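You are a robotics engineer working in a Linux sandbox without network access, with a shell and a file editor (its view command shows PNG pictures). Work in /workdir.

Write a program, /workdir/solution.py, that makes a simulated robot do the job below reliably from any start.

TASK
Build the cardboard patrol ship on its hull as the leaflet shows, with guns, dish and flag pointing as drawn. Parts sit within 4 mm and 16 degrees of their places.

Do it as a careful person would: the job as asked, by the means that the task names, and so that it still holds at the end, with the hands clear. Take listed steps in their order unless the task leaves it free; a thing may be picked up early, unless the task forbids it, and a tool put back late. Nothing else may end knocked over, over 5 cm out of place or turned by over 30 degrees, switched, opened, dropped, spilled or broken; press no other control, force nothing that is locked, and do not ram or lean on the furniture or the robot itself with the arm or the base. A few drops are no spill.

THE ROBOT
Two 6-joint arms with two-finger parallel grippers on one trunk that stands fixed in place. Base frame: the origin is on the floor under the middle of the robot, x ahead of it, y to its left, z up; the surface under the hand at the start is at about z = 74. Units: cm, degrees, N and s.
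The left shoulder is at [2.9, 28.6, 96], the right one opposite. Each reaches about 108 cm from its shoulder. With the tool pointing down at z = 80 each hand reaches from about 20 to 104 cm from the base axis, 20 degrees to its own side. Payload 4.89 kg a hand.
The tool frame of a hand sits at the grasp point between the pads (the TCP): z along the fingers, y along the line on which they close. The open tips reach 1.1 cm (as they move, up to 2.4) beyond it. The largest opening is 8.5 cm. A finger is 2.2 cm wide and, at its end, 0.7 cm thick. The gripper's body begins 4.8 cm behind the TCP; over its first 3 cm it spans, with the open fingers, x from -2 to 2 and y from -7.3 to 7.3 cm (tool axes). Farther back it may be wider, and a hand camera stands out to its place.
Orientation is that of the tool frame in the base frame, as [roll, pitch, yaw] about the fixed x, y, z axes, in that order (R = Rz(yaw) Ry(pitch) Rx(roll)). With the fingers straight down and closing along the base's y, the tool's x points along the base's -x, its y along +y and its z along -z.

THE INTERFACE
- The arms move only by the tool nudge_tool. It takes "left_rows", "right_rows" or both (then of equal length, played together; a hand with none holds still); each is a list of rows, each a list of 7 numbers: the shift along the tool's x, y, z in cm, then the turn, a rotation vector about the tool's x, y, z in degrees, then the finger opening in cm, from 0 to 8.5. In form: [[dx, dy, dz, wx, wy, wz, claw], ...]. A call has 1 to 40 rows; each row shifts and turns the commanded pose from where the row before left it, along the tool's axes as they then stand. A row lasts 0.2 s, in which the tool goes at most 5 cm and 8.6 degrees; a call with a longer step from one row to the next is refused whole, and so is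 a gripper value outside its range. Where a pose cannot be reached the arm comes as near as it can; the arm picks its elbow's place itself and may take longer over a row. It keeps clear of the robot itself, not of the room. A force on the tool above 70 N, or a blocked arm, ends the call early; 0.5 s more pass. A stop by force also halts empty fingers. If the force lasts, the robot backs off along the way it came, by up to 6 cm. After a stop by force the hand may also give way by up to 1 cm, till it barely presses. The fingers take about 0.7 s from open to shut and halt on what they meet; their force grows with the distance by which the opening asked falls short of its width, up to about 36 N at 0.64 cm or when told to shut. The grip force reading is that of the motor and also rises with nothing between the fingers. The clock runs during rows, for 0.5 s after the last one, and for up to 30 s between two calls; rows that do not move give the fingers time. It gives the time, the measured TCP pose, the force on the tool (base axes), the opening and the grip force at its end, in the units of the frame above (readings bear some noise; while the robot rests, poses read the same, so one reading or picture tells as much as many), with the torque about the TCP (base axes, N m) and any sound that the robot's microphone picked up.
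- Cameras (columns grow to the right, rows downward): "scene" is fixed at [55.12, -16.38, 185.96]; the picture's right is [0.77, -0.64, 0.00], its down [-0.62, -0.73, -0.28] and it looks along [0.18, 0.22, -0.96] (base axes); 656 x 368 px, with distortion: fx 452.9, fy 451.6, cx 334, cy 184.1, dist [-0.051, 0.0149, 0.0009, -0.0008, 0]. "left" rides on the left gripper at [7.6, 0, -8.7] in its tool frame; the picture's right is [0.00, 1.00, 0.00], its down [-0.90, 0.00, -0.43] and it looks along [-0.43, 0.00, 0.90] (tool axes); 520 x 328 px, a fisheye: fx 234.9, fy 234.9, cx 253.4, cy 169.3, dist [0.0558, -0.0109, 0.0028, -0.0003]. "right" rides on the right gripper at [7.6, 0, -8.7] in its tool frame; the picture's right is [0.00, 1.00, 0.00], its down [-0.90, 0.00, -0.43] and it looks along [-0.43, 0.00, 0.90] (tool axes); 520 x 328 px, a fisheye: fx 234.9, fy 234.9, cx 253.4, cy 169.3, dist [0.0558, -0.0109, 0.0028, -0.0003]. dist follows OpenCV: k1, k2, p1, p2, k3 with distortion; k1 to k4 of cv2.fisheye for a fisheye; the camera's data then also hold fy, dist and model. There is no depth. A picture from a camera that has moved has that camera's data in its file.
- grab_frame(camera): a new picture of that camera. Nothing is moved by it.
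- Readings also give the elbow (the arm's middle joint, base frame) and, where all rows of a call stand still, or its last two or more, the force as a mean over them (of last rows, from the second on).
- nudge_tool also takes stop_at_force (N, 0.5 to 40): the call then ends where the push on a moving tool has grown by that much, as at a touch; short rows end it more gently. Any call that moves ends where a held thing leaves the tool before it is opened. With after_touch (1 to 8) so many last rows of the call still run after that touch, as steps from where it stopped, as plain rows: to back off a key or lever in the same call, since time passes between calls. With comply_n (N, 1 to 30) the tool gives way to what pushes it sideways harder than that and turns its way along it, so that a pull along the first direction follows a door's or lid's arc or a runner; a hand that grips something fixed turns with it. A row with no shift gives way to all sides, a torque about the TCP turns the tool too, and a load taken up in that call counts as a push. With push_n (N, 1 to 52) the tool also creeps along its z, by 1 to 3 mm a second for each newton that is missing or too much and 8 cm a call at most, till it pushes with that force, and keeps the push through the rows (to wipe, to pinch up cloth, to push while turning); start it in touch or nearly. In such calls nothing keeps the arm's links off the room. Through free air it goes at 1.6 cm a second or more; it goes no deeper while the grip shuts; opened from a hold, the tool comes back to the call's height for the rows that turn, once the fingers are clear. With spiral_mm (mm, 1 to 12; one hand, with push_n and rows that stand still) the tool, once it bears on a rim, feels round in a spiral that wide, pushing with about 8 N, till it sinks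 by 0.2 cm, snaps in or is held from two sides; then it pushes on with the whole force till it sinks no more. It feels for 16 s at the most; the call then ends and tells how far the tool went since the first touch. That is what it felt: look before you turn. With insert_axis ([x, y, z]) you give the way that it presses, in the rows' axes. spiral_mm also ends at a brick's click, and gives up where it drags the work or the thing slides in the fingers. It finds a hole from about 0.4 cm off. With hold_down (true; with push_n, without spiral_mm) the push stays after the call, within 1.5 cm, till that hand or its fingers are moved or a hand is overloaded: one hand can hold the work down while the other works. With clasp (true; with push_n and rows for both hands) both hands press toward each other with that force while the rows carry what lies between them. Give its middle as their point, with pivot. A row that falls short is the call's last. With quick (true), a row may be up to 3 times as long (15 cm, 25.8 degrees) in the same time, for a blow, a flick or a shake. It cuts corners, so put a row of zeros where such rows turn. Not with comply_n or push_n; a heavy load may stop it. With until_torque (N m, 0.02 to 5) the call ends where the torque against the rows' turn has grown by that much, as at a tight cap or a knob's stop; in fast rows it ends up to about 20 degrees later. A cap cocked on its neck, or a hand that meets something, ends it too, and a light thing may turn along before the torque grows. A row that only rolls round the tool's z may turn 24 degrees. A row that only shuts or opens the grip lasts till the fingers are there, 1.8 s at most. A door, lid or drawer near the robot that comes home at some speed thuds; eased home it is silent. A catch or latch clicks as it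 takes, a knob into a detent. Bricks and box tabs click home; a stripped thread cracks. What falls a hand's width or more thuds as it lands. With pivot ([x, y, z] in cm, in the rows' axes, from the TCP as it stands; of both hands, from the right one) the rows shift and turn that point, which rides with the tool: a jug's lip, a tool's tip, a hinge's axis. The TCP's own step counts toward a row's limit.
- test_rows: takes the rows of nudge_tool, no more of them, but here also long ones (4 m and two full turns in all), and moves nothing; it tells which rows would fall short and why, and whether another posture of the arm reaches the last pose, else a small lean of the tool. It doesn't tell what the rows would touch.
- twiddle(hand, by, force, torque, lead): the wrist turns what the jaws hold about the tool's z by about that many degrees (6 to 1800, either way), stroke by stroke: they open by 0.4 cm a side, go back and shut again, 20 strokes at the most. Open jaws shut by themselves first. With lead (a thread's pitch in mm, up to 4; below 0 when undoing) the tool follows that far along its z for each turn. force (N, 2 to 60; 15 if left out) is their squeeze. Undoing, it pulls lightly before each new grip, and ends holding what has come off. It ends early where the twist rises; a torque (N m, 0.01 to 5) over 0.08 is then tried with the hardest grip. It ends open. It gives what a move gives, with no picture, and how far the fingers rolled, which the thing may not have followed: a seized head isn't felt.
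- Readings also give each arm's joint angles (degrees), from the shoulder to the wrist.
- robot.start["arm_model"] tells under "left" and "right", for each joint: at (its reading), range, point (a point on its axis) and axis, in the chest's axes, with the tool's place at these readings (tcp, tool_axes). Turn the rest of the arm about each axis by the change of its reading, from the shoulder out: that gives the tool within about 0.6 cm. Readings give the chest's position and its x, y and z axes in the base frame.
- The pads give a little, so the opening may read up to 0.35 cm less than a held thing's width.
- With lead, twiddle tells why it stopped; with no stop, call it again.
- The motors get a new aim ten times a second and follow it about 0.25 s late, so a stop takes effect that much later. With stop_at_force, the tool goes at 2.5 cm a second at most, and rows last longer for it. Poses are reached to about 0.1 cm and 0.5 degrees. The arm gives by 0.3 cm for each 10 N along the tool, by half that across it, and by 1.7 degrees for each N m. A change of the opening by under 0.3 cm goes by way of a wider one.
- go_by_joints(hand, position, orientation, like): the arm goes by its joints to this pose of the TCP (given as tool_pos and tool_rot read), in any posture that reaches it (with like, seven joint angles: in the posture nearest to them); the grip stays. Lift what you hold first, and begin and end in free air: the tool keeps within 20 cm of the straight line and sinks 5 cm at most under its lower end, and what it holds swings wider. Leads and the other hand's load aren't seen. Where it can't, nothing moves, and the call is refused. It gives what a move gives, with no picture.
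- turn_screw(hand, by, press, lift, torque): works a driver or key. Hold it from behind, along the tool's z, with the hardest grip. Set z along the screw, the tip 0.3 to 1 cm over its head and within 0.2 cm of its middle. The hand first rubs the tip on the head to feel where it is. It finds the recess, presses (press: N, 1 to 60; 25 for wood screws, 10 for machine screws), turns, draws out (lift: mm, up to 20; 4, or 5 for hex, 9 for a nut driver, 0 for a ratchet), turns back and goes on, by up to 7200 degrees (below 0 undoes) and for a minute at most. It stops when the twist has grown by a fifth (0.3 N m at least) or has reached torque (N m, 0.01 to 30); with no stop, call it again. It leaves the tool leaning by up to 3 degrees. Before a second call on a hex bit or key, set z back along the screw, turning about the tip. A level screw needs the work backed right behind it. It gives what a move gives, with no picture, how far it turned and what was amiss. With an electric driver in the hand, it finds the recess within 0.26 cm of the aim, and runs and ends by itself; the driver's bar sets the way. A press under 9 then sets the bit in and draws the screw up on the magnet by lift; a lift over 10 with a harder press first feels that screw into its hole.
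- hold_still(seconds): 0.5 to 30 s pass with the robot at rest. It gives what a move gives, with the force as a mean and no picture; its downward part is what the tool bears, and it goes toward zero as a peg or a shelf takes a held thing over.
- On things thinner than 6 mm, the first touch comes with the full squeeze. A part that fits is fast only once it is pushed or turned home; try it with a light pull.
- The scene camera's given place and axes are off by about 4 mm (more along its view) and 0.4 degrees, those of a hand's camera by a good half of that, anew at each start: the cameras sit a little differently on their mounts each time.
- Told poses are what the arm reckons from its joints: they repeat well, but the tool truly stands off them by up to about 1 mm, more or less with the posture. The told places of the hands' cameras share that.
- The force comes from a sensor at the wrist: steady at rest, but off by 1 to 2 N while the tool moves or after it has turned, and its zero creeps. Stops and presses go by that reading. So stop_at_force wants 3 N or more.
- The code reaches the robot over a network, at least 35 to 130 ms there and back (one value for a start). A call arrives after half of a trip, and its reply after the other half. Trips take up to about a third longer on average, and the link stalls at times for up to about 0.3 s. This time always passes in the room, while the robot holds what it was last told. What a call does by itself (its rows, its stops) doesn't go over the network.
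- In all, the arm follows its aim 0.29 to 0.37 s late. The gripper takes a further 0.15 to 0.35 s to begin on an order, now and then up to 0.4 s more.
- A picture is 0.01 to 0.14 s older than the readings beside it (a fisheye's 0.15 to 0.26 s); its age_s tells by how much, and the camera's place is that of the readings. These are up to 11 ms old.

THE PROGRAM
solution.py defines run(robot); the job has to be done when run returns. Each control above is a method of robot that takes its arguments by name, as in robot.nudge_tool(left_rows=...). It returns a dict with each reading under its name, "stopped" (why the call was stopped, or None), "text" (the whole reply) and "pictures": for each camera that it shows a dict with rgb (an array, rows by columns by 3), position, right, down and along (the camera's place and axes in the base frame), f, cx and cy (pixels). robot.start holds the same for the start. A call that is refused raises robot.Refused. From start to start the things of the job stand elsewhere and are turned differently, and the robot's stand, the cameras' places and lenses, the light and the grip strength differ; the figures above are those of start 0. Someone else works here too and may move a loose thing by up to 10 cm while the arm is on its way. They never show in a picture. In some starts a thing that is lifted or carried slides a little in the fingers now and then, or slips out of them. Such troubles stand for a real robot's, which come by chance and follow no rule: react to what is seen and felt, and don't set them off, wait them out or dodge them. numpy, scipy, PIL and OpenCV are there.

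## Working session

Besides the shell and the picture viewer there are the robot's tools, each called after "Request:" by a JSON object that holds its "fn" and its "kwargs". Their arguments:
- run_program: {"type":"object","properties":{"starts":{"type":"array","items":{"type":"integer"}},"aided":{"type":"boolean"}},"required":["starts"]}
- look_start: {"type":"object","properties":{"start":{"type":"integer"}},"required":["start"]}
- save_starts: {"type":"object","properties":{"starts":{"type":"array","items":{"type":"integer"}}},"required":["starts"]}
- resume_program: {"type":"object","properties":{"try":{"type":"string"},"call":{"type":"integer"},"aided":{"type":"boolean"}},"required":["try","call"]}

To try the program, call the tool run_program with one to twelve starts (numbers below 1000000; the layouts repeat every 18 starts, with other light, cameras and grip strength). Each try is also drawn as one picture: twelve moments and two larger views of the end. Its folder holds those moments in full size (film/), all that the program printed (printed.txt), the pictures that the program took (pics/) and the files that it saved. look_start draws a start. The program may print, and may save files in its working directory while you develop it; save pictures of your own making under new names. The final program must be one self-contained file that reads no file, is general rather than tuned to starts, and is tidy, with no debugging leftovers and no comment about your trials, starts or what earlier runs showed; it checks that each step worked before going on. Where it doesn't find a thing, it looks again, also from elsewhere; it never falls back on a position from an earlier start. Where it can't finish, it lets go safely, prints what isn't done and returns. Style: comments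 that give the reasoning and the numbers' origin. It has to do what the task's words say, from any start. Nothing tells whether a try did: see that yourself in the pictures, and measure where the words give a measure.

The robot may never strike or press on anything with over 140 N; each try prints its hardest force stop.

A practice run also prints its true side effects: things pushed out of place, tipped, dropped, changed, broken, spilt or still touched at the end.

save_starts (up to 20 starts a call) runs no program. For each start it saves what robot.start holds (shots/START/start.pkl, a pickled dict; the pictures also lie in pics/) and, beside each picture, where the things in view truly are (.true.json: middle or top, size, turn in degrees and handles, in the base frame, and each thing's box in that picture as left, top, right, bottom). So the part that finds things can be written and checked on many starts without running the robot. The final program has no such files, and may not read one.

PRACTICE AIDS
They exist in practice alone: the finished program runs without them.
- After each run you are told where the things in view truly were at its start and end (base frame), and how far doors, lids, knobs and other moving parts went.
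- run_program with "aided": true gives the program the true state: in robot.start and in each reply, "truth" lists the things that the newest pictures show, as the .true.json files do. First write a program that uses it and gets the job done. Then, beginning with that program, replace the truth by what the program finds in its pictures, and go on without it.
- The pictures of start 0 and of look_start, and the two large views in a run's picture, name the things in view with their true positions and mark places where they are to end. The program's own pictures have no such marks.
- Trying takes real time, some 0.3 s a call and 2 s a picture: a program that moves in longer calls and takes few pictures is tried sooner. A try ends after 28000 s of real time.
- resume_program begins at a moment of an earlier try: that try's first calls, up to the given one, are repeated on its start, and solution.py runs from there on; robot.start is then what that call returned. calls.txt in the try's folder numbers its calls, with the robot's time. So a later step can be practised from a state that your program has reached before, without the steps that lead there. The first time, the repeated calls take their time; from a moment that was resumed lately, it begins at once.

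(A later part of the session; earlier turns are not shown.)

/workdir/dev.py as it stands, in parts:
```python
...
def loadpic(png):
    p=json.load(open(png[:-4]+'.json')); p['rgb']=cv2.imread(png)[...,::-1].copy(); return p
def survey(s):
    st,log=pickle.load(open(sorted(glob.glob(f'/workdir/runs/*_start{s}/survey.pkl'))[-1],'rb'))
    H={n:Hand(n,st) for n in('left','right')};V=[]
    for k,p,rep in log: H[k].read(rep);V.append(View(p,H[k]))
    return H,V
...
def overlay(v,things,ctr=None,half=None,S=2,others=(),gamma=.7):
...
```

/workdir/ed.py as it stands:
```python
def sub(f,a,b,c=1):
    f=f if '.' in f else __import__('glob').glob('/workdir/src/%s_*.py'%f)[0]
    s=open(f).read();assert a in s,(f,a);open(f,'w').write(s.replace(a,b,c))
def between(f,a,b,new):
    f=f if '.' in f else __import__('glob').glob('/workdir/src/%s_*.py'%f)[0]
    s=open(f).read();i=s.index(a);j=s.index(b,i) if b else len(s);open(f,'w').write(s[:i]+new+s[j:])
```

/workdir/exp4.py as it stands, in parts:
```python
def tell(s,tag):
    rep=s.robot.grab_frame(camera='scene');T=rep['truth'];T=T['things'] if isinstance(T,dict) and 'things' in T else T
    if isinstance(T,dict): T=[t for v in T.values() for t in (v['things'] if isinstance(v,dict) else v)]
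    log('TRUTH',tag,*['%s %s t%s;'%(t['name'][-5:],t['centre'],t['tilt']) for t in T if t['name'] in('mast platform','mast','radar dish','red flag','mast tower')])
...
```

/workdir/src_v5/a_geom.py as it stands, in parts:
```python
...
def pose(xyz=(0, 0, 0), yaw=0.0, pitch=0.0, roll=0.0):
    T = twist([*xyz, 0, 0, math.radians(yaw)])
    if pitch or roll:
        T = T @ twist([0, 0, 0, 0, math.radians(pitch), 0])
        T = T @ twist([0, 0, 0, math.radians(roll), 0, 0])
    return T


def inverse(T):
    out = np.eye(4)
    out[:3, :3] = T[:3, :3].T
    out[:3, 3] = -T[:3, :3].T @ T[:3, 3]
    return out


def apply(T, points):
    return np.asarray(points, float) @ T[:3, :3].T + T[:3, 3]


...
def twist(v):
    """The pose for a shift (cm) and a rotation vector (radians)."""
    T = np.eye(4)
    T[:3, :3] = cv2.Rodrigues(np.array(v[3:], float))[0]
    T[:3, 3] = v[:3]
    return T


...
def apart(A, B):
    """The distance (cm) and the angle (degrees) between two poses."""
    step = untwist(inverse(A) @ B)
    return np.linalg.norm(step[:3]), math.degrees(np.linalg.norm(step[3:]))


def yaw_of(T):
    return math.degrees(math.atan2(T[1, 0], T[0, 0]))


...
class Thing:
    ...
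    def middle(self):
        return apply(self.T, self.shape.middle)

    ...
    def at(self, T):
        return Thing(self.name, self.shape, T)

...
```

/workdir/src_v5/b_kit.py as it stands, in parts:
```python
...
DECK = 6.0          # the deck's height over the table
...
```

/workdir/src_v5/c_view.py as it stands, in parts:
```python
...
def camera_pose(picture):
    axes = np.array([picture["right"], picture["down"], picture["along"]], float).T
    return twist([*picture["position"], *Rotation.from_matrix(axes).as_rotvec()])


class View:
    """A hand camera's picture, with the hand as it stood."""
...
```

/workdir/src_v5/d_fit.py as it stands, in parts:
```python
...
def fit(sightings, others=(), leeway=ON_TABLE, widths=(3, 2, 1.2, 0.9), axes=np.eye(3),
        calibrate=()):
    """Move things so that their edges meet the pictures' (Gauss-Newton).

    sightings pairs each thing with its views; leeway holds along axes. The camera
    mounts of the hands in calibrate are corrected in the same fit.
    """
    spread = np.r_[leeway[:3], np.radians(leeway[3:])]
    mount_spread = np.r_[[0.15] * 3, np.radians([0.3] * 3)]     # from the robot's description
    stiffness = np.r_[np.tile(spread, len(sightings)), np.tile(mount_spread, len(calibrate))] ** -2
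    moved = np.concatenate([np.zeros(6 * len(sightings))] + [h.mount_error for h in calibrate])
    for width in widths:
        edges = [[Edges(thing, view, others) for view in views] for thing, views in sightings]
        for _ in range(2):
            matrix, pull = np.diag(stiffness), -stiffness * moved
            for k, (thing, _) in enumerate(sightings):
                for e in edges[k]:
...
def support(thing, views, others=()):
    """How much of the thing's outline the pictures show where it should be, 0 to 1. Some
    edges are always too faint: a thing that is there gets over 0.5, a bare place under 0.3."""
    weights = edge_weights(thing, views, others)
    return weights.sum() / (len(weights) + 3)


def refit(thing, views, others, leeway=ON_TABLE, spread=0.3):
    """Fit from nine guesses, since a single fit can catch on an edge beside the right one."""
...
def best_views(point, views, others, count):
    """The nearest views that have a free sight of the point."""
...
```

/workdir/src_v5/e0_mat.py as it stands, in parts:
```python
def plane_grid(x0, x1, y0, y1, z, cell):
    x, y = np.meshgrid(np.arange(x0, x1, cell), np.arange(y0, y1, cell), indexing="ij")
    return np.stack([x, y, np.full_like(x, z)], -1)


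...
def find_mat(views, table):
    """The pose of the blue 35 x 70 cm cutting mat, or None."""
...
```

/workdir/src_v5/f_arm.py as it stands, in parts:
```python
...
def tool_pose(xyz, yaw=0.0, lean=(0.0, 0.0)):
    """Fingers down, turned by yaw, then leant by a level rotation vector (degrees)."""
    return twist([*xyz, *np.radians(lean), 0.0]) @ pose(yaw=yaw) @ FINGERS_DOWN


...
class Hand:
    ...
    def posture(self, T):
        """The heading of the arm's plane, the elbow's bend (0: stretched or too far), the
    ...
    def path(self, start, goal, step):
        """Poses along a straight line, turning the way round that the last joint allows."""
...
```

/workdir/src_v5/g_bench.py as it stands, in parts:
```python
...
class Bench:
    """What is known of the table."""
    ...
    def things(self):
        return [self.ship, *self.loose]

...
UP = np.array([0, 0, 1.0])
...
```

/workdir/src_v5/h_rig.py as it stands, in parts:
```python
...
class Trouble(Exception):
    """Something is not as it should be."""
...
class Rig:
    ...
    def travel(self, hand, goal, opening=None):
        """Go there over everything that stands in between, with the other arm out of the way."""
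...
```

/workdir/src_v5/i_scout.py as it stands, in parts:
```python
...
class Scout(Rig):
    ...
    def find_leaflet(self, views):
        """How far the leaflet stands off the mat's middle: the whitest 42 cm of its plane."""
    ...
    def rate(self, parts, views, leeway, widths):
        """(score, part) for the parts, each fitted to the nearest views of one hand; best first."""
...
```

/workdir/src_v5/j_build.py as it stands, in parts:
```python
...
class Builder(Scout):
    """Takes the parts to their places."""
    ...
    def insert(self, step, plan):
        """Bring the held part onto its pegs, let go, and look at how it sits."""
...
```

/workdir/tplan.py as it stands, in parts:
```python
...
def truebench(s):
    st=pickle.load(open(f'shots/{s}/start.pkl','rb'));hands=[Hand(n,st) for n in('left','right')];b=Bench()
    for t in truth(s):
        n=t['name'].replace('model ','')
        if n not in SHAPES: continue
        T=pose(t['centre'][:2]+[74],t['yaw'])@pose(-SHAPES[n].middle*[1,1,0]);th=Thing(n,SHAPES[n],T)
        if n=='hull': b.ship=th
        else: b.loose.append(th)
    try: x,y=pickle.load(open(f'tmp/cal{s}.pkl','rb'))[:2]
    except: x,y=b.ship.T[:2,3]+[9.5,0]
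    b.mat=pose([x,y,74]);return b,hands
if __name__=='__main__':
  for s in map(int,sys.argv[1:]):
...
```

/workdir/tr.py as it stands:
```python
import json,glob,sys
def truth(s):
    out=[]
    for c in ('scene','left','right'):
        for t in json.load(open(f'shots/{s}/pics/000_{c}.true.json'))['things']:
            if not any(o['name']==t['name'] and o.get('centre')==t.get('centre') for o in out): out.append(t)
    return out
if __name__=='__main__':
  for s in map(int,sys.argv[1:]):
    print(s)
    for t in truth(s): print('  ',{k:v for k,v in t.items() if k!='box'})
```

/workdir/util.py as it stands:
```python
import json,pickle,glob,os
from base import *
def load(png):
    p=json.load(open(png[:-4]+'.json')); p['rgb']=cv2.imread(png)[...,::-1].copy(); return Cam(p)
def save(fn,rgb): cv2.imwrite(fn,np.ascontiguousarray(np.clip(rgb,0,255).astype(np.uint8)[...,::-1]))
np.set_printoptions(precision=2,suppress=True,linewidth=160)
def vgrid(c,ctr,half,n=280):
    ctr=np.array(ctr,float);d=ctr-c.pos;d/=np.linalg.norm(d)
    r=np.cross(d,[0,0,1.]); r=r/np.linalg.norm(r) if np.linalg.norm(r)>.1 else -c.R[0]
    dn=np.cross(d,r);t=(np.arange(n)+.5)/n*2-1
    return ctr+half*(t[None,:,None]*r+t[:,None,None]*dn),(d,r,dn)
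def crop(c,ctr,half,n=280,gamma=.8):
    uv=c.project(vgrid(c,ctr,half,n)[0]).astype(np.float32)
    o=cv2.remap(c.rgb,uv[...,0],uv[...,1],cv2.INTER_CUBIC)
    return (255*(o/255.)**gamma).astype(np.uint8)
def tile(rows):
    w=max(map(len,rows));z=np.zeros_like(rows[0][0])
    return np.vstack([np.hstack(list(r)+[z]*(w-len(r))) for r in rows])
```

View /workdir/tmp/c78.png

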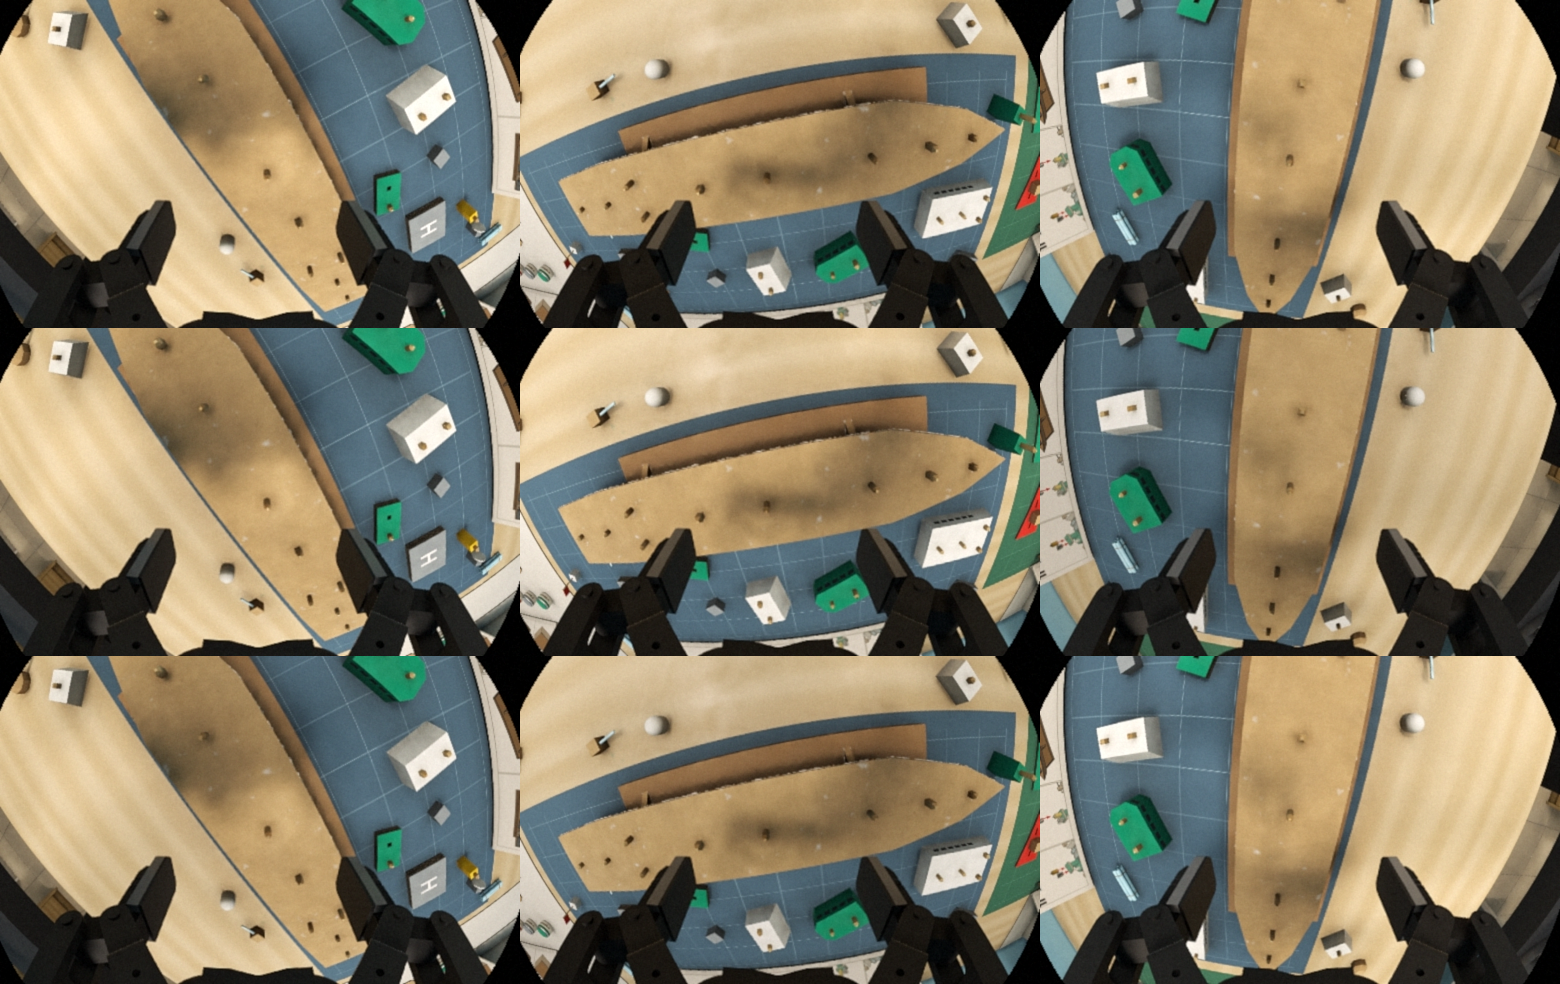

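Request:
{"fn": "save_starts", "kwargs": {"starts": [74,78]}}

```text
shots/74: start.pkl, pics/000_scene.true.json, pics/000_right.true.json, pics/000_left.true.json
shots/78: start.pkl, pics/000_scene.true.json, pics/000_right.true.json, pics/000_left.true.json
```

```bash
cd /workdir && cat > t5.py <<'E'
from dev import *
np.set_printoptions(precision=2,suppress=True,linewidth=200)
class Fake:
    pass
def replay(run,s,startfrom=None):
    d=f'runs/{run}_start{s}/pics/'
    sp=f'shots/{s}/start.pkl'
    st=pickle.load(open(sp,'rb'))
    r=Fake();r.start=st
    b=Builder(r)
    files=sorted(f for f in glob.glob(d+'*.png') if not os.path.basename(f).startswith('000'))
    it=iter(files)
    def look(hand):
        f=next(it);assert hand.name in f,(f,hand.name)
        p=loadpic(f);hand.tool=hand.aim=camera_pose(p)@inverse(hand.mount);v=View(p,hand);v.file=f;b.seen.append(v);return v
    b.seen=[];b.look=look;b.follow=lambda *a,**k:None;b.travel=lambda *a,**k:None
    b.look_from=lambda goals:[look(h) for h in b.hands]
    return b
if __name__=='__main__':
    b=replay(sys.argv[1],int(sys.argv[2]))
    ims=[]
    for k in range(int(sys.argv[3])):
        try:b.survey();print('ok')
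        except Trouble as e:print(e)
        except AssertionError as e:print('assert',e)
        sh=b.bench.ship;print(sh.T[:3,3],yaw_of(sh.T),[np.r_[h.mount_error[:3],np.degrees(h.mount_error[3:])] for h in b.hands],len(b.bench.loose),[round(support(sh,[v]),2) for v in b.seen[-3:]])
        ims.append(np.hstack([overlay(v,b.bench.things(),S=1) for v in b.seen[-3:]]))
    cv2.imwrite('tmp/c78.png',np.vstack(ims)[...,::-1])
E
python t5.py 025 78 4
```

```text
mat 1.1267629
found helideck 0.80 [75.63 -4.45 74.67] 87
found anchor locker 0.75 [78.71  5.71 74.83] 25
found tube cradle 0.74 [87.59 43.74 74.76] 149
found gun platform 0.73 [52.03 37.35 75.6 ] 39
found tube bundle 0.72 [82.06 32.16 74.75] 19
found small gun 0.71 [67.76 -6.6  74.86] 175
found deckhouse 0.70 [73.44 38.58 75.93] -94
found hangar 0.68 [77.9  13.53 75.89] -81
found radome 0.67 [52.09  8.32 75.15] 66
found mast platform 0.67 [71.3   4.66 75.03] 74
found small gun 0.67 [ 77.21 -19.06  74.83] -29
found bridge 0.66 [77.57 22.52 75.98] 118
found small gun 0.66 [51.57  2.05 74.8 ] -78
found mast tower 0.65 [61.18 44.12 77.15] 60
found radar dish 0.63 [ 84.29 -10.94  75.65] -116
found mast 0.61 [82.16 -5.19 76.2 ] 11
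found small gun 0.60 [ 48.31 -14.81  74.85] 148
found red flag 0.58 [ 71.95 -17.59  76.22] -24
found tube bundle 0.55 [ 89.24 -17.28  74.78] 97
found main gun 0.48 [48.42 44.69 74.87] -155
cal left [-0.08  0.22  0.64  0.05 -0.17 -0.07] [62.25 17.48 74.02] 0.71
assert ('runs/025_start78/pics/072_left.png', 'right')
[61.86 17.41 74.  ] -89.28319898287116 [array([-0.08,  0.22,  0.64,  0.05, -0.17, -0.07]), array([ 0.16, -0.2 ,  0.21, -0.11, -0.3 ,  0.16])] 20 [np.float64(0.27), np.float64(0.19), np.float64(0.16)]
assert ('runs/025_start78/pics/073_right.png', 'left')Traceback (most recent call last):
  File "/workdir/t5.py", line 26, in <module>
    sh=b.bench.ship;print(sh.T[:3,3],yaw_of(sh.T),[np.r_[h.mount_error[:3],np.degrees(h.mount_error[3:])] for h in b.hands],len(b.bench.loose),[round(support(sh,[v]),2) for v in b.seen[-3:]])
                          ^^^^
AttributeError: 'NoneType' object has no attribute 'T'
```

View /workdir/tmp/c78.png

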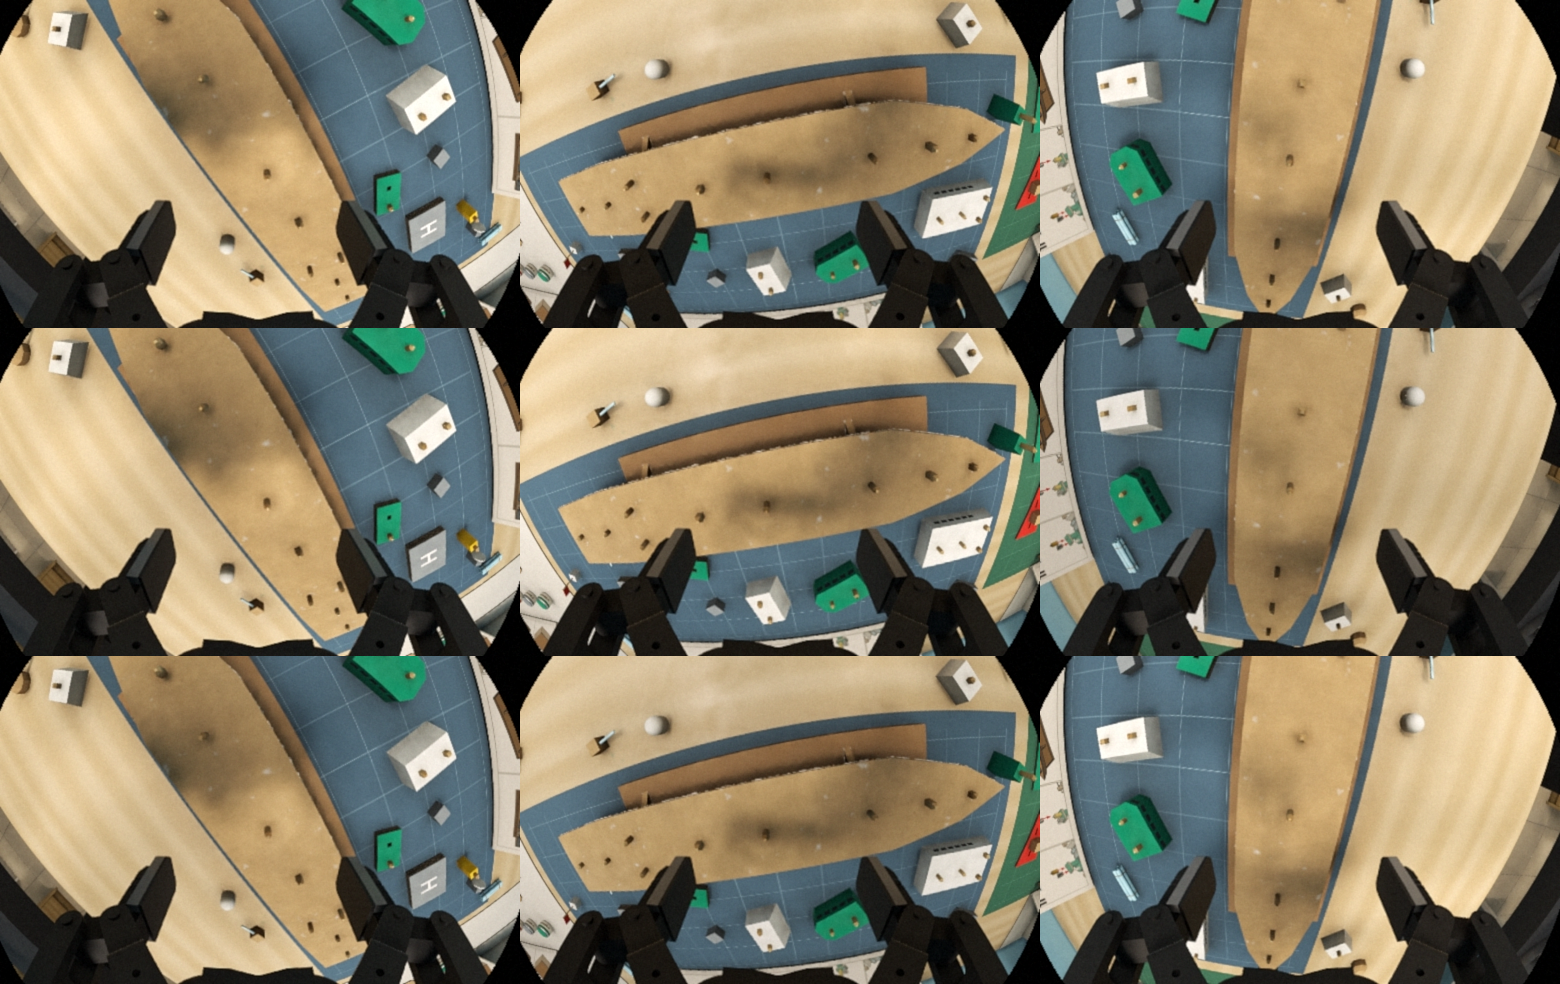

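```bash
cd /workdir && grep -h "cal \(left\|right\)" runs/01[2-9]*/printed.txt runs/02*/printed.txt | sed -E 's/.*cal (left|right) \[([^]]*)\].*/\2/' | sort -u > tmp/cal.txt; python - <<'E'
import numpy as np
np.set_printoptions(precision=2,suppress=True)
a=np.loadtxt('/workdir/tmp/cal.txt');print(len(a),a.mean(0),a.std(0),np.abs(a).max(0))
print(np.sort(np.abs(a[:,2]))[-12:])
E
grep -n "def calibrate" -A22 src/i_scout.py; grep -n "def survey" -A24 src/i_scout.py; cat ed.py tr.py; nproc
```

```text
88 [ 0.04  0.05  0.04  0.05 -0.    0.  ] [0.16 0.15 0.28 0.14 0.18 0.18] [0.46 0.46 0.72 0.43 0.51 0.46]
[0.39 0.45 0.49 0.5  0.51 0.53 0.56 0.62 0.68 0.71 0.71 0.72]
111:    def calibrate(self, hand, views):
112-        """A camera sits some 2 mm and 0.2 degrees off its told place. Pictures from a hand
113-        that has turned agree with each other only once that is corrected."""
114-        bench, turned = self.bench, []
115-        above = bench.ship.T[:3, 3] + [0, 0, DECK + 7]
116-        for yaw in (-110, 0, 110):
117-            self.travel(hand, tool_pose(above, hand.posture(tool_pose(above))[0] + yaw))
118-            turned.append(self.look(hand))
119-        things = [thing.at(pose([*thing.T[:2, 3], bench.table], yaw_of(thing.T)))
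120-                  for thing in bench.things() if np.linalg.norm(thing.middle - above) < 30]
121-        views = [view for view in views if view.hand is hand]
122-        fit([(thing, best_views(thing.middle, views, [], 4) + turned) for thing in things], things,
123-            (1, 1, 0.1, 0.1, 0.1, 5), (5, 3, 2, 1.2, 0.9), calibrate=[hand])
124-        log("cal", hand.name, hand.mount_error * [1, 1, 1, 57, 57, 57], things[0].T[:3, 3], support(things[0], turned))  #DEV
125-        if min(support(things[0], [view]) for view in turned) < 0.45:
126-            raise Trouble("the pictures of the hull do not agree")
127-
128-    def rate(self, parts, views, leeway, widths):
129-        """(score, part) for the parts, each fitted to the nearest views of one hand; best first."""
130-        bench, rated = self.bench, []
131-        for part in parts:
132-            near = best_views(part.middle, views, [bench.ship], 8)
133-            near = [view for view in near if view.hand is near[0].hand][:4]
159:    def survey(self):
160-        """Find the mat, the hull and the parts, and calibrate both cameras on them."""
161-        bench = self.bench = Bench()
162-        high = self.find_mat()
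163-        views = self.sweep()
164-        bench.ship = self.find_ship(high + views)
165-        bench.ship.T[2, 3] = bench.table
166-        fit([(bench.ship, views)], leeway=(1, 1, 0.01, 0.1, 0.1, 5), widths=(5, 3, 2, 1.2),
167-            calibrate=self.hands)
168-        self.balance(views)
169-        bench.leaflet_aside = self.find_leaflet(views)
170-        names = [step.name for step in LEAFLET]
171-        for score, part in self.on_table(names, views, self.area(15)):
172-            if score > 0.45 and part.name in names and part.gap(bench.loose, 0.1) > 0:
173-                names.remove(part.name)
174-                bench.loose.append(part)
175-                log("found", part.name, round(score, 2), part.middle, round(yaw_of(part.T)))  #DEV
176-        for hand in self.hands:
177-            self.calibrate(hand, views)
178-
179-    def examine(self, part):
180-        """How a part really lies that is about there, or None if there is no such part."""
181-        bench, point = self.bench, part.middle
182-        views = self.look_round([*point[:2], part.top + 4], 2)
183-        self.review(views, point)
def sub(f,a,b,c=1):
    f=f if '.' in f else __import__('glob').glob('/workdir/src/%s_*.py'%f)[0]
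    s=open(f).read();assert a in s,(f,a);open(f,'w').write(s.replace(a,b,c))
def between(f,a,b,new):
    f=f if '.' in f else __import__('glob').glob('/workdir/src/%s_*.py'%f)[0]
    s=open(f).read();i=s.index(a);j=s.index(b,i) if b else len(s);open(f,'w').write(s[:i]+new+s[j:])
import json,glob,sys
def truth(s):
    out=[]
    for c in ('scene','left','right'):
        for t in json.load(open(f'shots/{s}/pics/000_{c}.true.json'))['things']:
            if not any(o['name']==t['name'] and o.get('centre')==t.get('centre') for o in out): out.append(t)
    return out
if __name__=='__main__':
  for s in map(int,sys.argv[1:]):
    print(s)
    for t in truth(s): print('  ',{k:v for k,v in t.items() if k!='box'})
2
```

Request:
{"fn": "save_starts", "kwargs": {"starts": [66,67,68,69,70,71,72,73,75,76,77,79,80,81,82,83,84,85,86,87]}}

```text
shots/66: start.pkl, pics/000_scene.true.json, pics/000_right.true.json, pics/000_left.true.json
shots/67: start.pkl, pics/000_scene.true.json, pics/000_right.true.json, pics/000_left.true.json
shots/68: start.pkl, pics/000_scene.true.json, pics/000_right.true.json, pics/000_left.true.json
shots/69: start.pkl, pics/000_scene.true.json, pics/000_right.true.json, pics/000_left.true.json
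shots/70: start.pkl, pics/000_scene.true.json, pics/000_right.true.json, pics/000_left.true.json
shots/71: start.pkl, pics/000_scene.true.json, pics/000_right.true.json, pics/000_left.true.json
shots/72: start.pkl, pics/000_scene.true.json, pics/000_right.true.json, pics/000_left.true.json
shots/73: start.pkl, pics/000_scene.true.json, pics/000_right.true.json, pics/000_left.true.json
shots/75: start.pkl, pics/000_scene.true.json, pics/000_right.true.json, pics/000_left.true.json
shots/76: start.pkl, pics/000_scene.true.json, pics/000_right.true.json, pics/000_left.true.json
shots/77: start.pkl, pics/000_scene.true.json, pics/000_right.true.json, pics/000_left.true.json
shots/79: start.pkl, pics/000_scene.true.json, pics/000_right.true.json, pics/000_left.true.json
shots/80: start.pkl, pics/000_scene.true.json, pics/000_right.true.json, pics/000_left.true.json
shots/81: start.pkl, pics/000_scene.true.json, pics/000_right.true.json, pics/000_left.true.json
shots/82: start.pkl, pics/000_scene.true.json, pics/000_right.true.json, pics/000_left.true.json
shots/83: start.pkl, pics/000_scene.true.json, pics/000_right.true.json, pics/000_left.true.json
shots/84: start.pkl, pics/000_scene.true.json, pics/000_right.true.json, pics/000_left.true.json
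shots/85: start.pkl, pics/000_scene.true.json, pics/000_right.true.json, pics/000_left.true.json
shots/86: start.pkl, pics/000_scene.true.json, pics/000_right.true.json, pics/000_left.true.json
shots/87: start.pkl, pics/000_scene.true.json, pics/000_right.true.json, pics/000_left.true.json
```

```bash
cd /workdir && cat > t6.py <<'E'
# replay recorded surveys, with extra mount errors injected
import sys,re
import dev
from t5 import *
dev.log=lambda *a:None
def one(run,s,extra,seed):
    b=replay(run,s);rng=np.random.default_rng(seed*1000+s)
    errs={h.name:np.r_[rng.normal(size=3)*[.16,.16,.32],np.radians(rng.normal(size=3)*.18)]*extra for h in b.hands}
    look0=b.look
    def look(h):
        v=look0(h);v.told=v.told@inverse(twist(errs[h.name]));return v
    b.look=look;b.look_from=lambda g:[look(h) for h in b.hands]
    sc=[];ot=b.on_table
    def on_table(*a,**k):
        r=ot(*a,**k);sc.extend(r);return r
    b.on_table=on_table
    t=time.process_time()
    try:b.survey();res='ok'
    except Trouble as e:res='TROUBLE'
    except AssertionError:res='(next)'
    T=truth(s);d=[]
    for x in T:
        n='hull' if x['name']=='model hull' else x['name']
        c=[p for p in b.bench.things() if p.name==n]
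        d.append(min([math.dist(p.middle[:2],x['centre'][:2]) for p in c]+[99]))
    S=[a for a,p in sc if any(p is q for q in b.bench.loose)] or [0]
    print(s,res,len(b.bench.loose),'score %.2f min %.2f'%(np.mean(S),min(S)),'pos med %.2f max %.2f'%(np.median(d),max(d)),*[(h.mount_error-errs[h.name])[:3] for h in b.hands],'tot',*['%.2f'%np.linalg.norm(h.mount_error[:3]) for h in b.hands],'%.0fs'%(time.process_time()-t),flush=True)
if __name__=='__main__':
    extra,seed=float(sys.argv[1]),int(sys.argv[2])
    for s in map(int,sys.argv[3:]): one('022' if s<78 else '025',s,extra,seed)
E
python - <<'E'
import sys;sys.path.insert(0,'/workdir')
from ed import *
# let the replay skip to the first picture of the wanted hand taken from as low
sub('/workdir/t5.py',"f=next(it);assert hand.name in f,(f,hand.name)","""f=next(it)
        while len(b.seen)==37 and (hand.name not in f or json.load(open(f[:-4]+'.json'))['position'][2]>96.3): f=next(it)
        assert hand.name in f,(f,hand.name)""")
E
python tr.py 78 | head -3; (timeout 560 python t6.py 0 0 78 74 66 67 68 69 70 71 72 73 75 > tmp/old_a.txt 2>&1 &) ; timeout 560 python t6.py 0 0 76 77 79 80 81 82 83 84 85 86 87 > tmp/old_b.txt 2>&1; sleep 15; cat tmp/old_a.txt tmp/old_b.txt
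```

```text
78
   {'name': 'model hull', 'centre': [62.4, 17.4, 77.6], 'size': [43.0, 11.0, 7.3], 'yaw': -89.0, 'tilt': 0, 'foot_top_z': [74.0, 81.3]}
   {'name': 'deckhouse', 'centre': [74.0, 38.6, 75.8], 'size': [10.6, 5.8, 3.7], 'yaw': -94.0, 'tilt': 0, 'foot_top_z': [74.0, 77.7]}
mat 1.1267629
78 ok 20 score 0.66 min 0.48 pos med 0.60 max 0.66 [-0.08  0.22  0.64] [0.09 0.15 0.48] tot 0.68 0.51 23s
mat 1.2869653
74 TROUBLE 8 score 0.70 min 0.45 pos med 6.28 max 99.00 [-0.08 -0.45  0.28] [ 0.06  0.47 -2.12] tot 0.53 2.18 18s
mat 1.1152526
66 ok 20 score 0.66 min 0.53 pos med 0.18 max 0.24 [-0.06 -0.07  0.17] [ 0.19  0.28 -0.65] tot 0.20 0.74 20s
mat 1.1503499
67 ok 20 score 0.68 min 0.57 pos med 0.24 max 0.32 [0.16 0.13 0.23] [-0.18  0.35  0.26] tot 0.31 0.47 20s
mat 1.3797158
68 ok 20 score 0.68 min 0.57 pos med 0.17 max 0.22 [0.17 0.19 0.01] [ 0.06  0.08 -0.12] tot 0.26 0.16 22s
mat 1.0922818
69 ok 20 score 0.68 min 0.59 pos med 0.22 max 0.30 [ 0.03 -0.17  0.12] [-0.01 -0.15 -0.73] tot 0.21 0.74 20s
mat 1.1358876
70 ok 20 score 0.72 min 0.64 pos med 0.22 max 0.30 [-0.05 -0.07  0.03] [-0.04  0.06  0.01] tot 0.09 0.08 23s
mat 1.1017593
71 ok 20 score 0.72 min 0.61 pos med 0.22 max 0.29 [-0.12 -0.02  0.23] [0.06 0.21 0.09] tot 0.26 0.24 20s
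mat 1.06216
72 ok 20 score 0.69 min 0.55 pos med 0.10 max 0.13 [-0.13 -0.17  0.33] [ 0.17 -0.12 -0.3 ] tot 0.39 0.37 21s
mat 1.1166384
73 ok 20 score 0.69 min 0.56 pos med 0.47 max 0.57 [0.02 0.14 0.23] [0.15 0.13 0.59] tot 0.27 0.63 21s
mat 1.1233753
75 ok 20 score 0.68 min 0.60 pos med 0.18 max 0.25 [-0.01  0.1   0.17] [ 0.17  0.21 -0.3 ] tot 0.20 0.40 20s
mat 1.1288382
76 ok 20 score 0.70 min 0.58 pos med 0.35 max 0.39 [0.08 0.16 0.96] [ 0.3  -0.08  0.34] tot 0.97 0.46 24s
mat 1.1728576
77 ok 20 score 0.72 min 0.61 pos med 0.09 max 0.15 [0.2  0.18 0.02] [-0.11 -0.07 -0.29] tot 0.27 0.31 19s
mat 1.0432135
79 ok 19 score 0.68 min 0.60 pos med 0.28 max 99.00 [-0.06  0.09  0.23] [ 0.14  0.01 -0.24] tot 0.25 0.28 21s
mat 1.0795804
80 ok 20 score 0.68 min 0.57 pos med 0.21 max 0.33 [ 0.07 -0.2   0.1 ] [0.11 0.08 0.02] tot 0.23 0.14 20s
mat 1.0660461
81 ok 20 score 0.67 min 0.58 pos med 0.06 max 0.15 [0.09 0.12 0.08] [-0.06 -0.06 -0.26] tot 0.16 0.28 23s
mat 1.1216183
82 ok 20 score 0.71 min 0.63 pos med 0.19 max 0.27 [0.15 0.06 0.39] [-0.02 -0.04  0.1 ] tot 0.42 0.11 21s
mat 1.1450346
83 ok 20 score 0.70 min 0.61 pos med 0.17 max 0.24 [-0.09 -0.19  0.54] [-0.07 -0.19  0.18] tot 0.58 0.27 21s
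mat 1.1179285
84 ok 20 score 0.70 min 0.61 pos med 0.13 max 0.22 [0.19 0.07 0.07] [-0.14 -0.06 -0.24] tot 0.22 0.29 20s
mat 1.1817288
85 ok 20 score 0.70 min 0.60 pos med 0.25 max 0.36 [0.19 0.07 0.07] [0.06 0.15 0.16] tot 0.21 0.23 21s
mat 1.329164
86 ok 20 score 0.66 min 0.56 pos med 0.27 max 0.31 [0.03 0.18 0.14] [ 0.17  0.22 -0.4 ] tot 0.23 0.48 20s
mat 1.1358032
87 ok 20 score 0.72 min 0.65 pos med 0.18 max 0.22 [-0.06  0.06  0.07] [-0.18  0.07  0.12] tot 0.11 0.23 21s
```

```bash
cd /workdir && python - <<'E'
from ed import *
between('i','    def calibrate(self, hand, views):','    def rate(self','''    def look_turned(self, hand):
        """Three pictures from over the hull, with the hand turned between them."""
        above, views = self.bench.ship.T[:3, 3] + (DECK + 7) * UP, []
        for yaw in (-110, 0, 110):
            self.travel(hand, tool_pose(above, hand.posture(tool_pose(above))[0] + yaw))
            views.append(self.look(hand))
        return views

    def align(self, hand, swept, turned):
        """A camera sits up to 1 cm off its told place. In the sweep that only shifts all things
        alike; by how much, the turned pictures of the hull tell. A fit draws in from some
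        0.3 cm off, so it is begun from shifts that are 0.4 cm apart."""
        ship, near, tries = self.bench.ship, best_views(self.bench.ship.middle, swept, [], 6), []
        hand.mount_error = np.zeros(6)
        refit(ship, near, [], (1, 1, 1, 0.1, 0.1, 5), 0.7)
        shifts = plane_grid(-0.8, 0.9, -0.8, 0.9, self.bench.table - ship.T[2, 3], 0.4)
        for shift in shifts.reshape(-1, 3):
            hand.mount_error = np.r_[shift @ near[0].told[:3, :3], 0, 0, 0]
            hull = ship.at(pose(ship.T[:3, 3] + shift, yaw_of(ship.T)))
            fit([(hull, near + turned)], (), (1, 1, 0.01, 0.01, 0.01, 5), (4, 2.5, 1.5, 0.9),
                calibrate=[hand])
            tries.append((support(hull, near + turned), hull.T, hand.mount_error))
        _, ship.T, hand.mount_error = max(tries, key=lambda attempt: attempt[0])
        log("align", hand.name, hand.mount_error * [1, 1, 1, 57, 57, 57], ship.T[:3, 3], np.sort([t[0] for t in tries])[::-3])  #DEV

    def calibrate(self, hand, swept, turned):
        """Make the camera's place exact, on the parts round the hull as well."""
        bench = self.bench
        things = [thing.at(pose([*thing.T[:2, 3], bench.table], yaw_of(thing.T)))
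                  for thing in bench.things() if math.dist(thing.middle, bench.ship.middle) < 28]
        fit([(thing, best_views(thing.middle, swept, [], 4) + turned) for thing in things], things,
            (1, 1, 0.1, 0.1, 0.1, 5), calibrate=[hand])
        log("cal", hand.name, hand.mount_error * [1, 1, 1, 57, 57, 57], things[0].T[:3, 3], support(things[0], turned))  #DEV
        if min(support(things[0], [view]) for view in turned) < 0.45:
            raise Trouble("the pictures of the hull do not agree")

''')
sub('i','''        bench = self.bench = Bench()
        high = self.find_mat()
''','''        bench = self.bench = Bench()
        for hand in self.hands:
            hand.mount_error = np.zeros(6)
        high = self.find_mat()
''')
sub('i','''        hand.mount_error = np.zeros(6)
        refit(ship''','''        refit(ship''')
sub('i','''        fit([(bench.ship, views)], leeway=(1, 1, 0.01, 0.1, 0.1, 5), widths=(5, 3, 2, 1.2),
            calibrate=self.hands)
''','')
sub('i','''        bench.leaflet_aside = self.find_leaflet(views)
''','''        bench.leaflet_aside = self.find_leaflet(views)
        cameras = [(hand, [view for view in views if view.hand is hand], self.look_turned(hand))
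                   for hand in self.hands]
        for camera in cameras:
            self.align(*camera)
''')
sub('i','''        for hand in self.hands:
            self.calibrate(hand, views)
''','''        for camera in cameras:
            self.calibrate(*camera)
''')
sub('d','''mount_spread = np.r_[[0.15] * 3, np.radians([0.3] * 3)]     # from the robot's description''','''mount_spread = np.r_[0.15, 0.15, 0.3, np.radians([0.3] * 3)]    # from the robot's description''')
E
sed -i 's/^dev.log=lambda \*a:None/if not os.environ.get("V"): dev.log=lambda *a:None/' t6.py; grep -n '"mat"' src/*.py
(V=1 python t6.py 0 0 78 76 2>&1 | grep -v found > tmp/n_a.txt &) ; V=1 python t6.py 0 0 74 79 2>&1 | grep -v found; sleep 8; cat tmp/n_a.txt
```

```text
src/e0_mat.py:38:    print("mat", best)  #DEV
mat 1.2869653
align left [-0.07 -0.46  0.3  -0.04 -0.28 -0.08] [63.31 13.7  74.  ] [0.73 0.73 0.64 0.63 0.6  0.59 0.58 0.57 0.55]
align right [ 0.11 -0.05 -0.76  0.13 -0.08  0.1 ] [63.4  13.53 74.  ] [0.71 0.71 0.6  0.57 0.52 0.52 0.51 0.49 0.44]
cal left [-0.08 -0.45  0.28 -0.06 -0.23 -0.03] [63.31 13.71 74.03] 0.71
cal right [ 0.13 -0.07 -0.79  0.06 -0.11  0.12] [63.4  13.54 74.02] 0.68
74 ok 20 score 0.70 min 0.61 pos med 0.10 max 0.22 [-0.08 -0.45  0.28] [ 0.13 -0.07 -0.79] tot 0.53 0.81 32s
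mat 1.0432135
align left [-0.1   0.1   0.33  0.05 -0.05  0.16] [72.82 -3.08 74.  ] [0.73 0.67 0.66 0.63 0.61 0.6  0.58 0.57 0.56]
align right [ 0.09  0.17 -0.29  0.23  0.27  0.5 ] [73.   -3.09 74.  ] [0.73 0.66 0.65 0.62 0.6  0.6  0.58 0.56 0.52]
cal left [-0.06  0.08  0.23 -0.09 -0.11  0.16] [72.83 -3.07 74.11] 0.73
cal right [ 0.14  0.01 -0.25 -0.15  0.13  0.4 ] [73.02 -3.11 73.94] 0.74
79 ok 19 score 0.67 min 0.60 pos med 0.22 max 99.00 [-0.06  0.08  0.23] [ 0.14  0.01 -0.25] tot 0.25 0.28 31s
mat 1.1267629
align left [-0.08  0.29  0.64  0.29 -0.2  -0.12] [62.24 17.48 74.  ] [0.74 0.69 0.67 0.66 0.64 0.63 0.63 0.6  0.57]
align right [ 0.03  0.22  0.51 -0.02 -0.04  0.18] [62.28 17.36 74.  ] [0.73 0.62 0.62 0.59 0.55 0.54 0.53 0.53 0.5 ]
cal left [-0.08  0.22  0.65  0.06 -0.17 -0.07] [62.25 17.48 74.01] 0.72
cal right [ 0.09  0.14  0.48 -0.25 -0.2   0.14] [62.29 17.36 74.  ] 0.72
78 ok 20 score 0.66 min 0.47 pos med 0.17 max 0.20 [-0.08  0.22  0.65] [0.09 0.14 0.48] tot 0.69 0.51 34s
mat 1.1288382
align left [ 0.05  0.17  0.98  0.18  0.14 -0.01] [63.63  8.09 74.  ] [0.77 0.71 0.71 0.7  0.67 0.63 0.63 0.62 0.56]
align right [ 0.28 -0.04  0.37 -0.13  0.16  0.08] [63.52  8.12 74.  ] [0.73 0.73 0.64 0.6  0.6  0.59 0.59 0.54 0.52]
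cal left [ 0.08  0.15  0.97  0.07  0.07 -0.01] [63.63  8.09 74.02] 0.76
cal right [ 0.3  -0.08  0.34 -0.23  0.11  0.09] [63.52  8.11 74.02] 0.73
76 ok 20 score 0.71 min 0.58 pos med 0.11 max 0.16 [0.08 0.15 0.97] [ 0.3  -0.08  0.34] tot 0.99 0.46 34s
```

```bash
cd /workdir && (python t6.py 1.3 1 78 74 66 67 68 69 70 71 72 73 75 2>&1 | grep -v ^mat > tmp/n_a.txt &) ; python t6.py 1.3 1 76 77 79 80 81 82 83 84 85 86 87 2>&1 | grep -v ^mat; sleep 15; cat tmp/n_a.txt
```

```text
76 ok 20 score 0.71 min 0.58 pos med 0.11 max 0.16 [0.08 0.14 0.98] [ 0.3  -0.08  0.34] tot 0.63 1.12 32s
77 ok 20 score 0.72 min 0.65 pos med 0.15 max 0.22 [0.2  0.18 0.03] [-0.11 -0.07 -0.29] tot 0.53 0.41 32s
79 ok 19 score 0.67 min 0.60 pos med 0.22 max 99.00 [-0.06  0.09  0.23] [ 0.14  0.01 -0.25] tot 0.45 0.46 33s
80 ok 20 score 0.68 min 0.56 pos med 0.14 max 0.23 [ 0.08 -0.2   0.1 ] [0.11 0.08 0.03] tot 0.45 0.37 34s
81 ok 20 score 0.67 min 0.57 pos med 0.12 max 0.23 [0.09 0.11 0.08] [-0.06 -0.06 -0.27] tot 0.63 1.01 33s
82 ok 20 score 0.70 min 0.62 pos med 0.09 max 0.17 [0.15 0.07 0.41] [-0.01 -0.04  0.1 ] tot 0.40 0.20 30s
83 ok 20 score 0.70 min 0.62 pos med 0.13 max 0.22 [-0.09 -0.19  0.55] [-0.07 -0.19  0.18] tot 1.09 0.29 32s
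84 ok 20 score 0.70 min 0.62 pos med 0.18 max 0.25 [0.19 0.07 0.08] [-0.14 -0.06 -0.24] tot 0.20 0.72 33s
85 ok 20 score 0.70 min 0.60 pos med 0.07 max 0.20 [0.19 0.07 0.07] [0.06 0.15 0.16] tot 0.74 0.03 33s
86 ok 20 score 0.66 min 0.57 pos med 0.16 max 0.18 [0.03 0.17 0.15] [ 0.18  0.22 -0.41] tot 0.25 0.65 28s
87 ok 20 score 0.72 min 0.64 pos med 0.10 max 0.16 [-0.07  0.06  0.07] [-0.18  0.07  0.12] tot 0.53 0.61 32s
78 ok 20 score 0.67 min 0.55 pos med 0.17 max 0.20 [-0.08  0.22  0.65] [0.09 0.14 0.48] tot 1.15 0.79 31s
74 ok 20 score 0.70 min 0.61 pos med 0.11 max 0.22 [-0.08 -0.45  0.27] [ 0.13 -0.07 -0.8 ] tot 0.77 0.37 29s
66 ok 20 score 0.65 min 0.53 pos med 0.16 max 0.21 [-0.06 -0.08  0.18] [ 0.19  0.29 -0.67] tot 0.43 0.32 33s
67 ok 20 score 0.68 min 0.56 pos med 0.13 max 0.25 [0.16 0.13 0.23] [-0.18  0.34  0.27] tot 0.46 0.74 33s
68 ok 20 score 0.67 min 0.58 pos med 0.12 max 0.17 [0.17 0.18 0.01] [ 0.06  0.09 -0.13] tot 0.47 0.25 31s
69 ok 19 score 0.69 min 0.60 pos med 0.12 max 99.00 [ 0.03 -0.18  0.13] [-0.02 -0.14 -0.74] tot 0.31 0.51 31s
70 ok 20 score 0.72 min 0.64 pos med 0.16 max 0.27 [-0.05 -0.07  0.02] [-0.04  0.07  0.  ] tot 0.66 0.75 33s
71 ok 20 score 0.72 min 0.61 pos med 0.12 max 0.29 [-0.12 -0.02  0.24] [0.06 0.22 0.09] tot 0.80 0.34 33s
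72 ok 20 score 0.69 min 0.54 pos med 0.11 max 0.16 [-0.13 -0.17  0.34] [ 0.17 -0.12 -0.31] tot 0.30 0.28 32s
73 ok 20 score 0.69 min 0.57 pos med 0.10 max 0.26 [0.02 0.13 0.24] [0.15 0.13 0.6 ] tot 0.43 1.05 29s
75 ok 20 score 0.68 min 0.60 pos med 0.05 max 0.15 [-0.01  0.1   0.17] [ 0.17  0.21 -0.31] tot 0.18 0.57 30s
```

```bash
cd /workdir && python - <<'E'
from ed import *
sub('t6.py',"    S=[a for","""        if d[-1]>2: print('   missing',n,x['centre'],'mat',apply(inverse(b.bench.mat),x['centre']),[(round(a,2),p.middle) for a,p in sc if p.name==n][:3],[(round(a,2),p.name) for a,p in sc if math.dist(p.middle,x['centre'])<2][:3])
    S=[a for""")
E
(python t6.py 1.3 1 69 2>&1 | grep -v ^mat > tmp/n_a.txt; python t6.py 1.6 2 78 74 66 67 68 69 70 71 72 73 75 2>&1 | grep -v ^mat >> tmp/n_a.txt ) & python t6.py 1.6 2 76 77 79 80 81 82 83 84 85 86 87 2>&1 | grep -v ^mat; wait; cat tmp/n_a.txt
```

```text
76 ok 20 score 0.70 min 0.58 pos med 0.11 max 0.16 [0.08 0.14 0.98] [ 0.3  -0.08  0.34] tot 1.13 0.31 30s
77 ok 20 score 0.72 min 0.65 pos med 0.14 max 0.22 [0.2  0.19 0.01] [-0.11 -0.07 -0.29] tot 0.67 1.04 32s
79 ok 20 score 0.68 min 0.60 pos med 0.21 max 0.29 [-0.06  0.09  0.23] [ 0.14  0.02 -0.25] tot 0.13 0.79 30s
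80 ok 20 score 0.68 min 0.54 pos med 0.12 max 0.22 [ 0.08 -0.2   0.1 ] [0.11 0.08 0.03] tot 0.39 0.30 31s
81 ok 20 score 0.67 min 0.57 pos med 0.12 max 0.22 [0.09 0.11 0.08] [-0.06 -0.06 -0.27] tot 0.47 0.85 30s
82 ok 20 score 0.71 min 0.63 pos med 0.09 max 0.17 [0.16 0.06 0.41] [-0.01 -0.04  0.1 ] tot 0.42 0.84 32s
83 ok 20 score 0.70 min 0.62 pos med 0.13 max 0.23 [-0.09 -0.19  0.55] [-0.07 -0.19  0.18] tot 1.12 0.44 29s
84 ok 20 score 0.70 min 0.61 pos med 0.18 max 0.25 [0.19 0.07 0.08] [-0.14 -0.06 -0.25] tot 0.21 0.70 33s
85 ok 20 score 0.70 min 0.60 pos med 0.07 max 0.20 [0.19 0.07 0.07] [0.06 0.16 0.16] tot 0.45 0.99 34s
86 ok 20 score 0.66 min 0.57 pos med 0.17 max 0.18 [0.03 0.18 0.14] [ 0.17  0.22 -0.41] tot 0.70 0.79 32s
87 ok 20 score 0.72 min 0.64 pos med 0.10 max 0.16 [-0.06  0.06  0.07] [-0.18  0.07  0.12] tot 0.34 0.56 32s
   missing red flag [46.5, -16.6, 76.2] mat [-26.5 -29.1   2.2] [(np.float64(0.02), array([ 73.88, -20.49,  76.13])), (np.float64(-0.06), array([ 73.97, -19.44,  76.1 ])), (np.float64(-0.1), array([86.58, 25.88, 76.33]))] [(np.float64(-0.11), 'mast')]
69 ok 19 score 0.69 min 0.60 pos med 0.12 max 99.00 [ 0.03 -0.18  0.13] [-0.02 -0.14 -0.74] tot 0.31 0.51 32s
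78 ok 20 score 0.67 min 0.55 pos med 0.17 max 0.20 [-0.08  0.21  0.65] [0.08 0.14 0.49] tot 1.03 0.52 31s
74 ok 20 score 0.70 min 0.60 pos med 0.13 max 0.42 [-0.08 -0.45  0.29] [ 0.13 -0.07 -0.79] tot 0.67 1.41 29s
66 ok 20 score 0.66 min 0.53 pos med 0.14 max 0.21 [-0.05 -0.07  0.18] [ 0.19  0.28 -0.66] tot 0.43 1.16 30s
67 ok 20 score 0.68 min 0.56 pos med 0.13 max 0.25 [0.16 0.12 0.25] [-0.19  0.34  0.27] tot 0.91 0.47 31s
68 ok 20 score 0.67 min 0.58 pos med 0.11 max 0.17 [0.17 0.18 0.01] [ 0.06  0.09 -0.13] tot 0.34 0.75 30s
   missing red flag [46.5, -16.6, 76.2] mat [-26.5 -29.6   2.2] [(np.float64(0.02), array([ 73.88, -20.48,  76.14])), (np.float64(-0.05), array([ 73.97, -19.44,  76.1 ])), (np.float64(-0.05), array([ 87.18, -11.56,  76.15]))] [(np.float64(-0.12), 'mast')]
69 ok 19 score 0.68 min 0.59 pos med 0.14 max 99.00 [ 0.03 -0.17  0.12] [-0.01 -0.14 -0.74] tot 0.76 0.38 30s
70 ok 20 score 0.72 min 0.64 pos med 0.16 max 0.27 [-0.05 -0.07  0.03] [-0.04  0.06  0.01] tot 0.08 0.71 32s
71 ok 20 score 0.72 min 0.61 pos med 0.12 max 0.29 [-0.12 -0.02  0.24] [0.05 0.21 0.1 ] tot 0.35 0.76 33s
72 ok 20 score 0.69 min 0.54 pos med 0.10 max 0.16 [-0.13 -0.17  0.34] [ 0.18 -0.12 -0.3 ] tot 0.52 0.75 30s
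73 ok 20 score 0.69 min 0.56 pos med 0.10 max 0.26 [0.02 0.14 0.24] [0.15 0.13 0.6 ] tot 0.62 2.00 31s
   missing mast [94.2, -27.6, 76.1] mat [ 21.2 -25.1   2.1] [(np.float64(-0.07), array([101.79, -18.84,  76.08])), (np.float64(-0.15), array([102.2 , -18.79,  76.15])), (np.float64(-0.18), array([93.57, -4.1 , 76.08]))] []
75 ok 19 score 0.68 min 0.60 pos med 0.05 max 99.00 [-0.01  0.09  0.18] [ 0.17  0.21 -0.31] tot 0.39 0.34 31s
```

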